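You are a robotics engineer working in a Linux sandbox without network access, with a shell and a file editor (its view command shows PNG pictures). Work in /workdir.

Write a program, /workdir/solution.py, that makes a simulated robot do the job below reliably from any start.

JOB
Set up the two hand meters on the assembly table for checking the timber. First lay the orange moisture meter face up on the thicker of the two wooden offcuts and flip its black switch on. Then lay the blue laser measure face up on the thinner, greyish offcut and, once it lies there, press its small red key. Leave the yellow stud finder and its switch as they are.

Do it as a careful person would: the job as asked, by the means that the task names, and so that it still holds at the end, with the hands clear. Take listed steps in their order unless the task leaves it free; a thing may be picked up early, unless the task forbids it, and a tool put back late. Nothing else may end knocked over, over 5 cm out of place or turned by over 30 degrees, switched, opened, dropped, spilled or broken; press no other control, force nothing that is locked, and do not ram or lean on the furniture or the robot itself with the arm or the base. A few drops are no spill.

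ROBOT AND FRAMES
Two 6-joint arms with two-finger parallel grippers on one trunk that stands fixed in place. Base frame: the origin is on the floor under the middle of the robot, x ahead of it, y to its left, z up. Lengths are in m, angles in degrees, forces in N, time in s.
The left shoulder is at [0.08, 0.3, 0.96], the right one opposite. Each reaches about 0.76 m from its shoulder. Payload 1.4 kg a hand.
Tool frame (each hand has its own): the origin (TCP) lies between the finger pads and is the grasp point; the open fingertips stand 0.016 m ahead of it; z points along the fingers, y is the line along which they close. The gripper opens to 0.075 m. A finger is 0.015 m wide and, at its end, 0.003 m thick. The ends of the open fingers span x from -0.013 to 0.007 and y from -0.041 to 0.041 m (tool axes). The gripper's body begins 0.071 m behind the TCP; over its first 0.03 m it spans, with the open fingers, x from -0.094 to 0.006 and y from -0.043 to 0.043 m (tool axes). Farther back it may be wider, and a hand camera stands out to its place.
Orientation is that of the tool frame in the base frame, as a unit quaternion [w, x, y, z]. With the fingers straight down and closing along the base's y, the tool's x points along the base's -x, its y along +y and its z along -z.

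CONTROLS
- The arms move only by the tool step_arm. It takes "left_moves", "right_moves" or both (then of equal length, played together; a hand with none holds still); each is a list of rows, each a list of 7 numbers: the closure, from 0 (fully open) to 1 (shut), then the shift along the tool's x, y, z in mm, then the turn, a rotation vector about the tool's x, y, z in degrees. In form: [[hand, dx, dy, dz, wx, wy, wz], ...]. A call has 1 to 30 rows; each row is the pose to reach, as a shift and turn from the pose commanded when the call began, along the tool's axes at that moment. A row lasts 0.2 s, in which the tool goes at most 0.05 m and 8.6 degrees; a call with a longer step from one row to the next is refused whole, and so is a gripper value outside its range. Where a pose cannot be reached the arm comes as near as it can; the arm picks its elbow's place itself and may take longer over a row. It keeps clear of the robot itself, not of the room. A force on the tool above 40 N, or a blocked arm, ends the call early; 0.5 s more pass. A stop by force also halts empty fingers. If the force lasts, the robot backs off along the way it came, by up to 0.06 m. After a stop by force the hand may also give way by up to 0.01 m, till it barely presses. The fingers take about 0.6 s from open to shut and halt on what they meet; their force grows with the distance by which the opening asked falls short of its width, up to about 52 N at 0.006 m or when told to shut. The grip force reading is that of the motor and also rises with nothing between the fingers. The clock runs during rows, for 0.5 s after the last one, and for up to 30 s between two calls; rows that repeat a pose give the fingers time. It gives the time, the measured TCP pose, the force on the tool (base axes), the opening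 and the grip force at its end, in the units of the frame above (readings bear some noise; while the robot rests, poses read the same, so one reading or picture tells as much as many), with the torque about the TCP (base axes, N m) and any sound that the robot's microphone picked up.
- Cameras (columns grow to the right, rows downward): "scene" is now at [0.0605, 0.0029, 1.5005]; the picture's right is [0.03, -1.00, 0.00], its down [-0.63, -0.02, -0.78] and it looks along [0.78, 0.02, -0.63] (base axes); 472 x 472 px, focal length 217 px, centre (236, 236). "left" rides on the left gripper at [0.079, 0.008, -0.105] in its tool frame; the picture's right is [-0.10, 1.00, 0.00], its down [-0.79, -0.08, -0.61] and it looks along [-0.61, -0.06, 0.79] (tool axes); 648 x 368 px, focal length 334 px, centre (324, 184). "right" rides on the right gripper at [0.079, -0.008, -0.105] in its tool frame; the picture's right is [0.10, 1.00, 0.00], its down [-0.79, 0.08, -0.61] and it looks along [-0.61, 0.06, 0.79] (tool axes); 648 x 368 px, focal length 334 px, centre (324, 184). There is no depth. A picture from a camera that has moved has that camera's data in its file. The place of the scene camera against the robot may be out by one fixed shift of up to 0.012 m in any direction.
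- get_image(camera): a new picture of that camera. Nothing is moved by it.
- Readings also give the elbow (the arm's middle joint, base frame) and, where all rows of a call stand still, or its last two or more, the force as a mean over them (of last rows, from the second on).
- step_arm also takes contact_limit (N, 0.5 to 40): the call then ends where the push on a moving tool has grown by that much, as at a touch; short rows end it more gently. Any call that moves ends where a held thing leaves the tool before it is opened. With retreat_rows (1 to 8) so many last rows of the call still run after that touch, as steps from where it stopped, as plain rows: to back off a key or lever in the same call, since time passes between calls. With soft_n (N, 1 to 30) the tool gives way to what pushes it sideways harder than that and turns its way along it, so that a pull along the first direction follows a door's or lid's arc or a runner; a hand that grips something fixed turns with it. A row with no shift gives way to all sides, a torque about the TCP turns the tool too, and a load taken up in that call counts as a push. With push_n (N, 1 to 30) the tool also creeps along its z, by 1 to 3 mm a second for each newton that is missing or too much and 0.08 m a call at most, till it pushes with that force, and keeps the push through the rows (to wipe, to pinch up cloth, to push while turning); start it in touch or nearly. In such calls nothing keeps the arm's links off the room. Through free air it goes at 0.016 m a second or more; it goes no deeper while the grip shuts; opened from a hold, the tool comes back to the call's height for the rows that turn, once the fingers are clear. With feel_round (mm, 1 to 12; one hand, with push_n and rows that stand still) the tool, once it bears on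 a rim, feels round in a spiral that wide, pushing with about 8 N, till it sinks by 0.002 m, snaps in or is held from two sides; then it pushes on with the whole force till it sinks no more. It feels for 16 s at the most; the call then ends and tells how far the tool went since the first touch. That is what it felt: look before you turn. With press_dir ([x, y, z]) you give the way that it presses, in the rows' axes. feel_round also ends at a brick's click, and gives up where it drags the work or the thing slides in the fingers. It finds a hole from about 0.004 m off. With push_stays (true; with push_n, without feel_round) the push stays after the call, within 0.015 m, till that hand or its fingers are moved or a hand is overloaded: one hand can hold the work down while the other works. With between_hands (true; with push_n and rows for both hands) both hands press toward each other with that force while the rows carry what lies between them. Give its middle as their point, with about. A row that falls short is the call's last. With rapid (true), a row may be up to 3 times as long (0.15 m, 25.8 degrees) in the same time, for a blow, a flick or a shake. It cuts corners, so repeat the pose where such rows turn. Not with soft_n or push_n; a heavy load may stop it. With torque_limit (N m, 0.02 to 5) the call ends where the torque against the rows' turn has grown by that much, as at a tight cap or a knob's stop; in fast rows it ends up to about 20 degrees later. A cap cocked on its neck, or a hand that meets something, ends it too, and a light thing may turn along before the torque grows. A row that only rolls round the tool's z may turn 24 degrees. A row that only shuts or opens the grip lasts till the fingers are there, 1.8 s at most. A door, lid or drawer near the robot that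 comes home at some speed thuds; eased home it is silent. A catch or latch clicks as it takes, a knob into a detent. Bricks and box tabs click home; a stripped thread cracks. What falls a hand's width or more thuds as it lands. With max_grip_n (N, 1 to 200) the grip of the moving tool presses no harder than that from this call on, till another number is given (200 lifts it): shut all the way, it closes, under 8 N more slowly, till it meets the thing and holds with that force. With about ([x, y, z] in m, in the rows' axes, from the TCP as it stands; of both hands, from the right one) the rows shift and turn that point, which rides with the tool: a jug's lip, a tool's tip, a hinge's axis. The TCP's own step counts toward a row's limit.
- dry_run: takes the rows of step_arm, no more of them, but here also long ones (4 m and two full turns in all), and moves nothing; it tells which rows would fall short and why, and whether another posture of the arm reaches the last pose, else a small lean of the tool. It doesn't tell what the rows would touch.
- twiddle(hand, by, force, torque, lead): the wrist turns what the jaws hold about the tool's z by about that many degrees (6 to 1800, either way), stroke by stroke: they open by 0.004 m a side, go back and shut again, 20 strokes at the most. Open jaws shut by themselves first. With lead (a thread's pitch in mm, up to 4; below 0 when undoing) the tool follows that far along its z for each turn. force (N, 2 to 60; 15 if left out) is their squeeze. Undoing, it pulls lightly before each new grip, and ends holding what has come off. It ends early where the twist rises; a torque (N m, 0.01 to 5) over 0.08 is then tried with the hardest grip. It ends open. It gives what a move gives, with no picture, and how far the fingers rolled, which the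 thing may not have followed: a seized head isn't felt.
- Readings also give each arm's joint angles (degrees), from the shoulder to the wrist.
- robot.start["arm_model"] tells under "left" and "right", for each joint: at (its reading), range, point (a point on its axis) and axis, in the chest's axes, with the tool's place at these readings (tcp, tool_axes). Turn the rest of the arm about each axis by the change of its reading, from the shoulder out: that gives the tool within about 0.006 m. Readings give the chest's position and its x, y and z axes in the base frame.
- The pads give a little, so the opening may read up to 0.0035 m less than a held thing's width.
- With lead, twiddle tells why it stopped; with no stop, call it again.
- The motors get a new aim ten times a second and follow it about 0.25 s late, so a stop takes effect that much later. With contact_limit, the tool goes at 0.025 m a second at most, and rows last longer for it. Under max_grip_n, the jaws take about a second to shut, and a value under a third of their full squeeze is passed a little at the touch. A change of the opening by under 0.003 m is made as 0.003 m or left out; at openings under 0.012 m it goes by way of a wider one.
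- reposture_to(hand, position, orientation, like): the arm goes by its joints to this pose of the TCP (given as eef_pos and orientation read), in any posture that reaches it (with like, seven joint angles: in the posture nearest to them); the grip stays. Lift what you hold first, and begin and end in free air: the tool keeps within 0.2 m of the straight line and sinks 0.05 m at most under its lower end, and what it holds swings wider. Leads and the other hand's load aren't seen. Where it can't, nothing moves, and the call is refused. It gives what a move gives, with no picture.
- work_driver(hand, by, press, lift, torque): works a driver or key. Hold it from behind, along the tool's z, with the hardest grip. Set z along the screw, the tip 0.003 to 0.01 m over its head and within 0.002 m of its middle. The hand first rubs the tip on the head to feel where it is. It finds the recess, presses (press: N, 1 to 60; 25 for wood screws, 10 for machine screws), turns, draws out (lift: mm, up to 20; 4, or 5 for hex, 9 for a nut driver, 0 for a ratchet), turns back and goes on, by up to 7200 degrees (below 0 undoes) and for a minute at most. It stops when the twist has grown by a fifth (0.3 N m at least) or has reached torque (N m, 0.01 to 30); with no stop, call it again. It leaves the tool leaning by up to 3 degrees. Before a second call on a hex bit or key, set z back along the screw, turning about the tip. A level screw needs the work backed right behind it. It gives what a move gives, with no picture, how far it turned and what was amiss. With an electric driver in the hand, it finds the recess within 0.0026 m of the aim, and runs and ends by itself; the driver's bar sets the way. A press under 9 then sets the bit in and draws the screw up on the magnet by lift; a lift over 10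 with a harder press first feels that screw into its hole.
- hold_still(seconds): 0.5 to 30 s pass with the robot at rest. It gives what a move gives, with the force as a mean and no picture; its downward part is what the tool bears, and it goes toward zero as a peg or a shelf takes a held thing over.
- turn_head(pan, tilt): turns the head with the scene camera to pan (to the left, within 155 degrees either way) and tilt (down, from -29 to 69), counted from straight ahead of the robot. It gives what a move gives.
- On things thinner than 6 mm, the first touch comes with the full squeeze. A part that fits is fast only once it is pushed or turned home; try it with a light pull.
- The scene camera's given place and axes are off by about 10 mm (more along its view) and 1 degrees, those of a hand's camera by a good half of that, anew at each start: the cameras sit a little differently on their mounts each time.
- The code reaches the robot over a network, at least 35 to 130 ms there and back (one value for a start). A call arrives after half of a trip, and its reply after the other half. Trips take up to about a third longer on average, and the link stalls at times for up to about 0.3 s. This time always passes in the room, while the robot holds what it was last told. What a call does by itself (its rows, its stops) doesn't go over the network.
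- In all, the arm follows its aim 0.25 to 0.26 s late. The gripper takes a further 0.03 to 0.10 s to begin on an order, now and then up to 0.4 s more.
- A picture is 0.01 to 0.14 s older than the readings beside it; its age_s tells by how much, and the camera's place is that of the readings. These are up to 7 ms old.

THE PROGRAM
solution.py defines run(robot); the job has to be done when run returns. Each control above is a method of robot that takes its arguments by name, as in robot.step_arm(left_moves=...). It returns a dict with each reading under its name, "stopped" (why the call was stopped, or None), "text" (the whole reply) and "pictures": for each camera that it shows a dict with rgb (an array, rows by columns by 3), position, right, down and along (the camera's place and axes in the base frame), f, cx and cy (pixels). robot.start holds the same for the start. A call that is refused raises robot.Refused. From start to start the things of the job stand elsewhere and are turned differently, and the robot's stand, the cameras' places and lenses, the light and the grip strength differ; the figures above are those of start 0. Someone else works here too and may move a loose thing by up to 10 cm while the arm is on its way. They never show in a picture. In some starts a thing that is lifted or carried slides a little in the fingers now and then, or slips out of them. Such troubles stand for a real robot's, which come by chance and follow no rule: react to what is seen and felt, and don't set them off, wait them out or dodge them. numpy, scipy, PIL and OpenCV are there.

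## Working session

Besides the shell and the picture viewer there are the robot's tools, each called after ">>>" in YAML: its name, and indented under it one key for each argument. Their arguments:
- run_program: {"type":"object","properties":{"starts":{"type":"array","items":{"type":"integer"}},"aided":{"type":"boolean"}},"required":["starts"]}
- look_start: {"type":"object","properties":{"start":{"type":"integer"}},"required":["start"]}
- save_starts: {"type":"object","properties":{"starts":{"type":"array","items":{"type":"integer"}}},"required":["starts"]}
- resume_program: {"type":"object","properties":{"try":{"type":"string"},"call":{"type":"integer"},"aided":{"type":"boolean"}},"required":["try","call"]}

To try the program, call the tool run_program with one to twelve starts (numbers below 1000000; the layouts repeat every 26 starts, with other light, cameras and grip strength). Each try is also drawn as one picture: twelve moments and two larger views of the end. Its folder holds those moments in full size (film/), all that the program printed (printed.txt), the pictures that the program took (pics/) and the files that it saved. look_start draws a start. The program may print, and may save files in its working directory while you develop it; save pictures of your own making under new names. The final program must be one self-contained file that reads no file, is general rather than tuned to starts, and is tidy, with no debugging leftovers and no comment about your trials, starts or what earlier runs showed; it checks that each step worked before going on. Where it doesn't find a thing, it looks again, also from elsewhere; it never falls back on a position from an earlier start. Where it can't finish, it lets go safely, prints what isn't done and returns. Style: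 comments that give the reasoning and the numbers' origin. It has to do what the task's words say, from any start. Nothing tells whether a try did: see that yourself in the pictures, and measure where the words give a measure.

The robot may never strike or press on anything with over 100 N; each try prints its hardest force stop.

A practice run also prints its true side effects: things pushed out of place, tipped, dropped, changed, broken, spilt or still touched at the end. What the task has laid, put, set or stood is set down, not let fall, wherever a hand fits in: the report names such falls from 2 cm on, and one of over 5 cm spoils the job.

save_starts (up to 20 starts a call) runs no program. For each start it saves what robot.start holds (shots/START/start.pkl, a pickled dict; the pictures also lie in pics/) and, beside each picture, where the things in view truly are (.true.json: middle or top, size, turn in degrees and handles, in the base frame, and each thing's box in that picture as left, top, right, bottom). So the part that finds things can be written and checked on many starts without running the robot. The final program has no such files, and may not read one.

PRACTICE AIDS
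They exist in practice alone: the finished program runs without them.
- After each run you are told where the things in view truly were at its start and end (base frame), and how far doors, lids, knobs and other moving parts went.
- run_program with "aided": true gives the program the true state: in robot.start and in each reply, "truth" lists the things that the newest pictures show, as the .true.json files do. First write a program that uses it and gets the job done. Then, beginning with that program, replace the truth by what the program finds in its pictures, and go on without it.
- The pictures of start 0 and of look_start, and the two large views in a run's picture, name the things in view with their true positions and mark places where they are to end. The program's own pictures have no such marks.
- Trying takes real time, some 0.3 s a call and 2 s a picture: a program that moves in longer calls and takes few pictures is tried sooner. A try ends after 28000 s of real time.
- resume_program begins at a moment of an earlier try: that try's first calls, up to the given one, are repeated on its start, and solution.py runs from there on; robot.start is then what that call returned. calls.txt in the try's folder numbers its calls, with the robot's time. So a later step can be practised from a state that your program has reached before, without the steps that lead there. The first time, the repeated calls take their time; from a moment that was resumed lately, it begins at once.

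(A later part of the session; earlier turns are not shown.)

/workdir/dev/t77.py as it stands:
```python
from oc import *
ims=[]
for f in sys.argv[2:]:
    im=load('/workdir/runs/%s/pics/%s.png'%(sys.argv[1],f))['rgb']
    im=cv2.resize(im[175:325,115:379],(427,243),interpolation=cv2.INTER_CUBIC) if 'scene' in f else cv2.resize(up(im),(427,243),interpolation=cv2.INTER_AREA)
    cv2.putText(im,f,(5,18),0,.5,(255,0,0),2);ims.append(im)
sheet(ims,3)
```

```bash
cd /workdir; md5sum solution.py dev/old/v14/final.py runs/049_start298/solution.py runs/051_start323/solution.py; grep -l "left the tool\|slipped" runs/049_*/printed.txt runs/050_*/printed.txt runs/051_*/printed.txt | wc -l; cat runs/049_*/printed.txt runs/050_*/printed.txt runs/051_*/printed.txt | cut -c1-200 | sed 's/in row [0-9]* ([a-z]* hand)//' | sort | uniq -c; P=$(ls runs/051_start321/pics/*_right.png | xargs -n1 basename | sed 's/.png//' | tail -3 | tr '\n' ' '); cd dev && python3 t77.py 051_start321 $P
```

```text
94aaeb976a6fead4d6db4d9884debd3c  solution.py
94aaeb976a6fead4d6db4d9884debd3c  dev/old/v14/final.py
94aaeb976a6fead4d6db4d9884debd3c  runs/049_start298/solution.py
94aaeb976a6fead4d6db4d9884debd3c  runs/051_start323/solution.py
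8
     11 Setback: stopped : the held thing left the tool; the commanded pose is now the measured one.
      4 Setback: the laser measure has been moved.
      1 Setback: the laser measure's place was not as it had been seen.
      1 Setback: the moisture meter has been moved.
```

View /workdir/z.png

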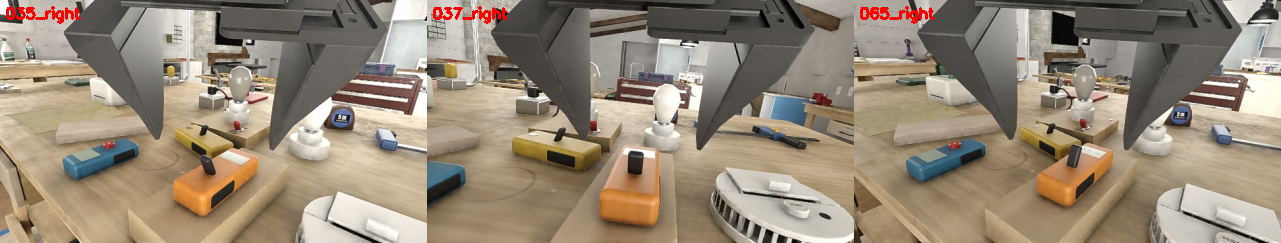

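```bash
cd /workdir && python3 - <<'EOF'
import cv2, glob, numpy as np, sys
sys.path.insert(0,'dev')
D='runs/051_start321/pics/'
ims=[]
for n in ('035_right','065_right'):
    im=cv2.rotate(cv2.imread(D+n+'.png'),cv2.ROTATE_180)[200:280,300:420]
    g=((im.astype(np.float32)/255)**3*255).astype(np.uint8)
    ims.append(cv2.resize(g,(480,320),interpolation=cv2.INTER_CUBIC))
sc=sorted(glob.glob(D+'*_scene.png'))
for f in (sc[2],sc[-1]):
    ims.append(cv2.resize(cv2.imread(f)[195:255,255:345],(480,320),interpolation=cv2.INTER_CUBIC))
print(sc)
cv2.imwrite('z.png',np.vstack([np.hstack(ims[:2]),np.hstack(ims[2:])]))
EOF
```

```text
['runs/051_start321/pics/000_scene.png', 'runs/051_start321/pics/007_scene.png', 'runs/051_start321/pics/032_scene.png', 'runs/051_start321/pics/070_scene.png', 'runs/051_start321/pics/082_scene.png', 'runs/051_start321/pics/105_scene.png', 'runs/051_start321/pics/124_scene.png']
```

View /workdir/z.png

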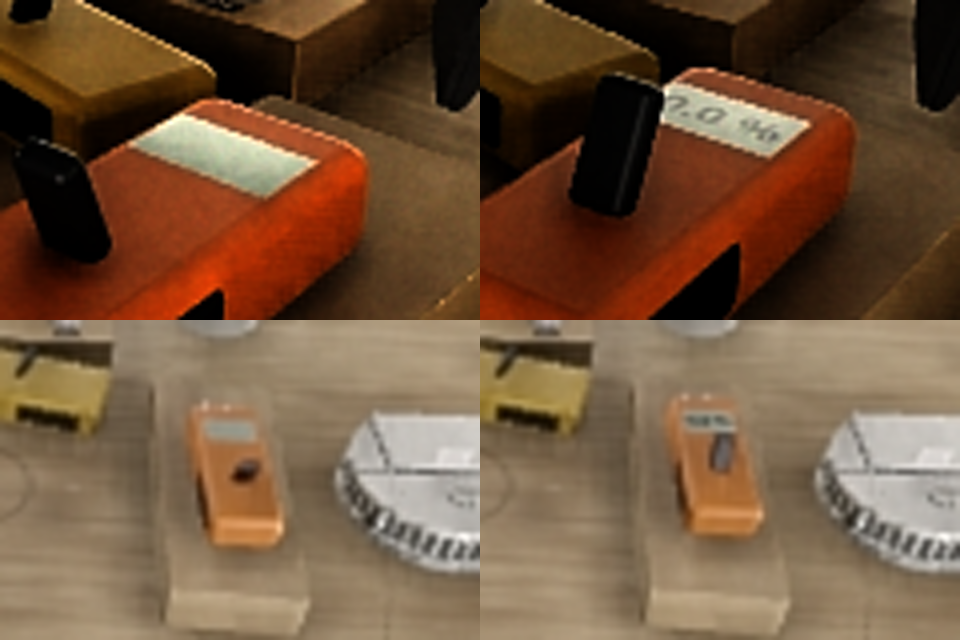

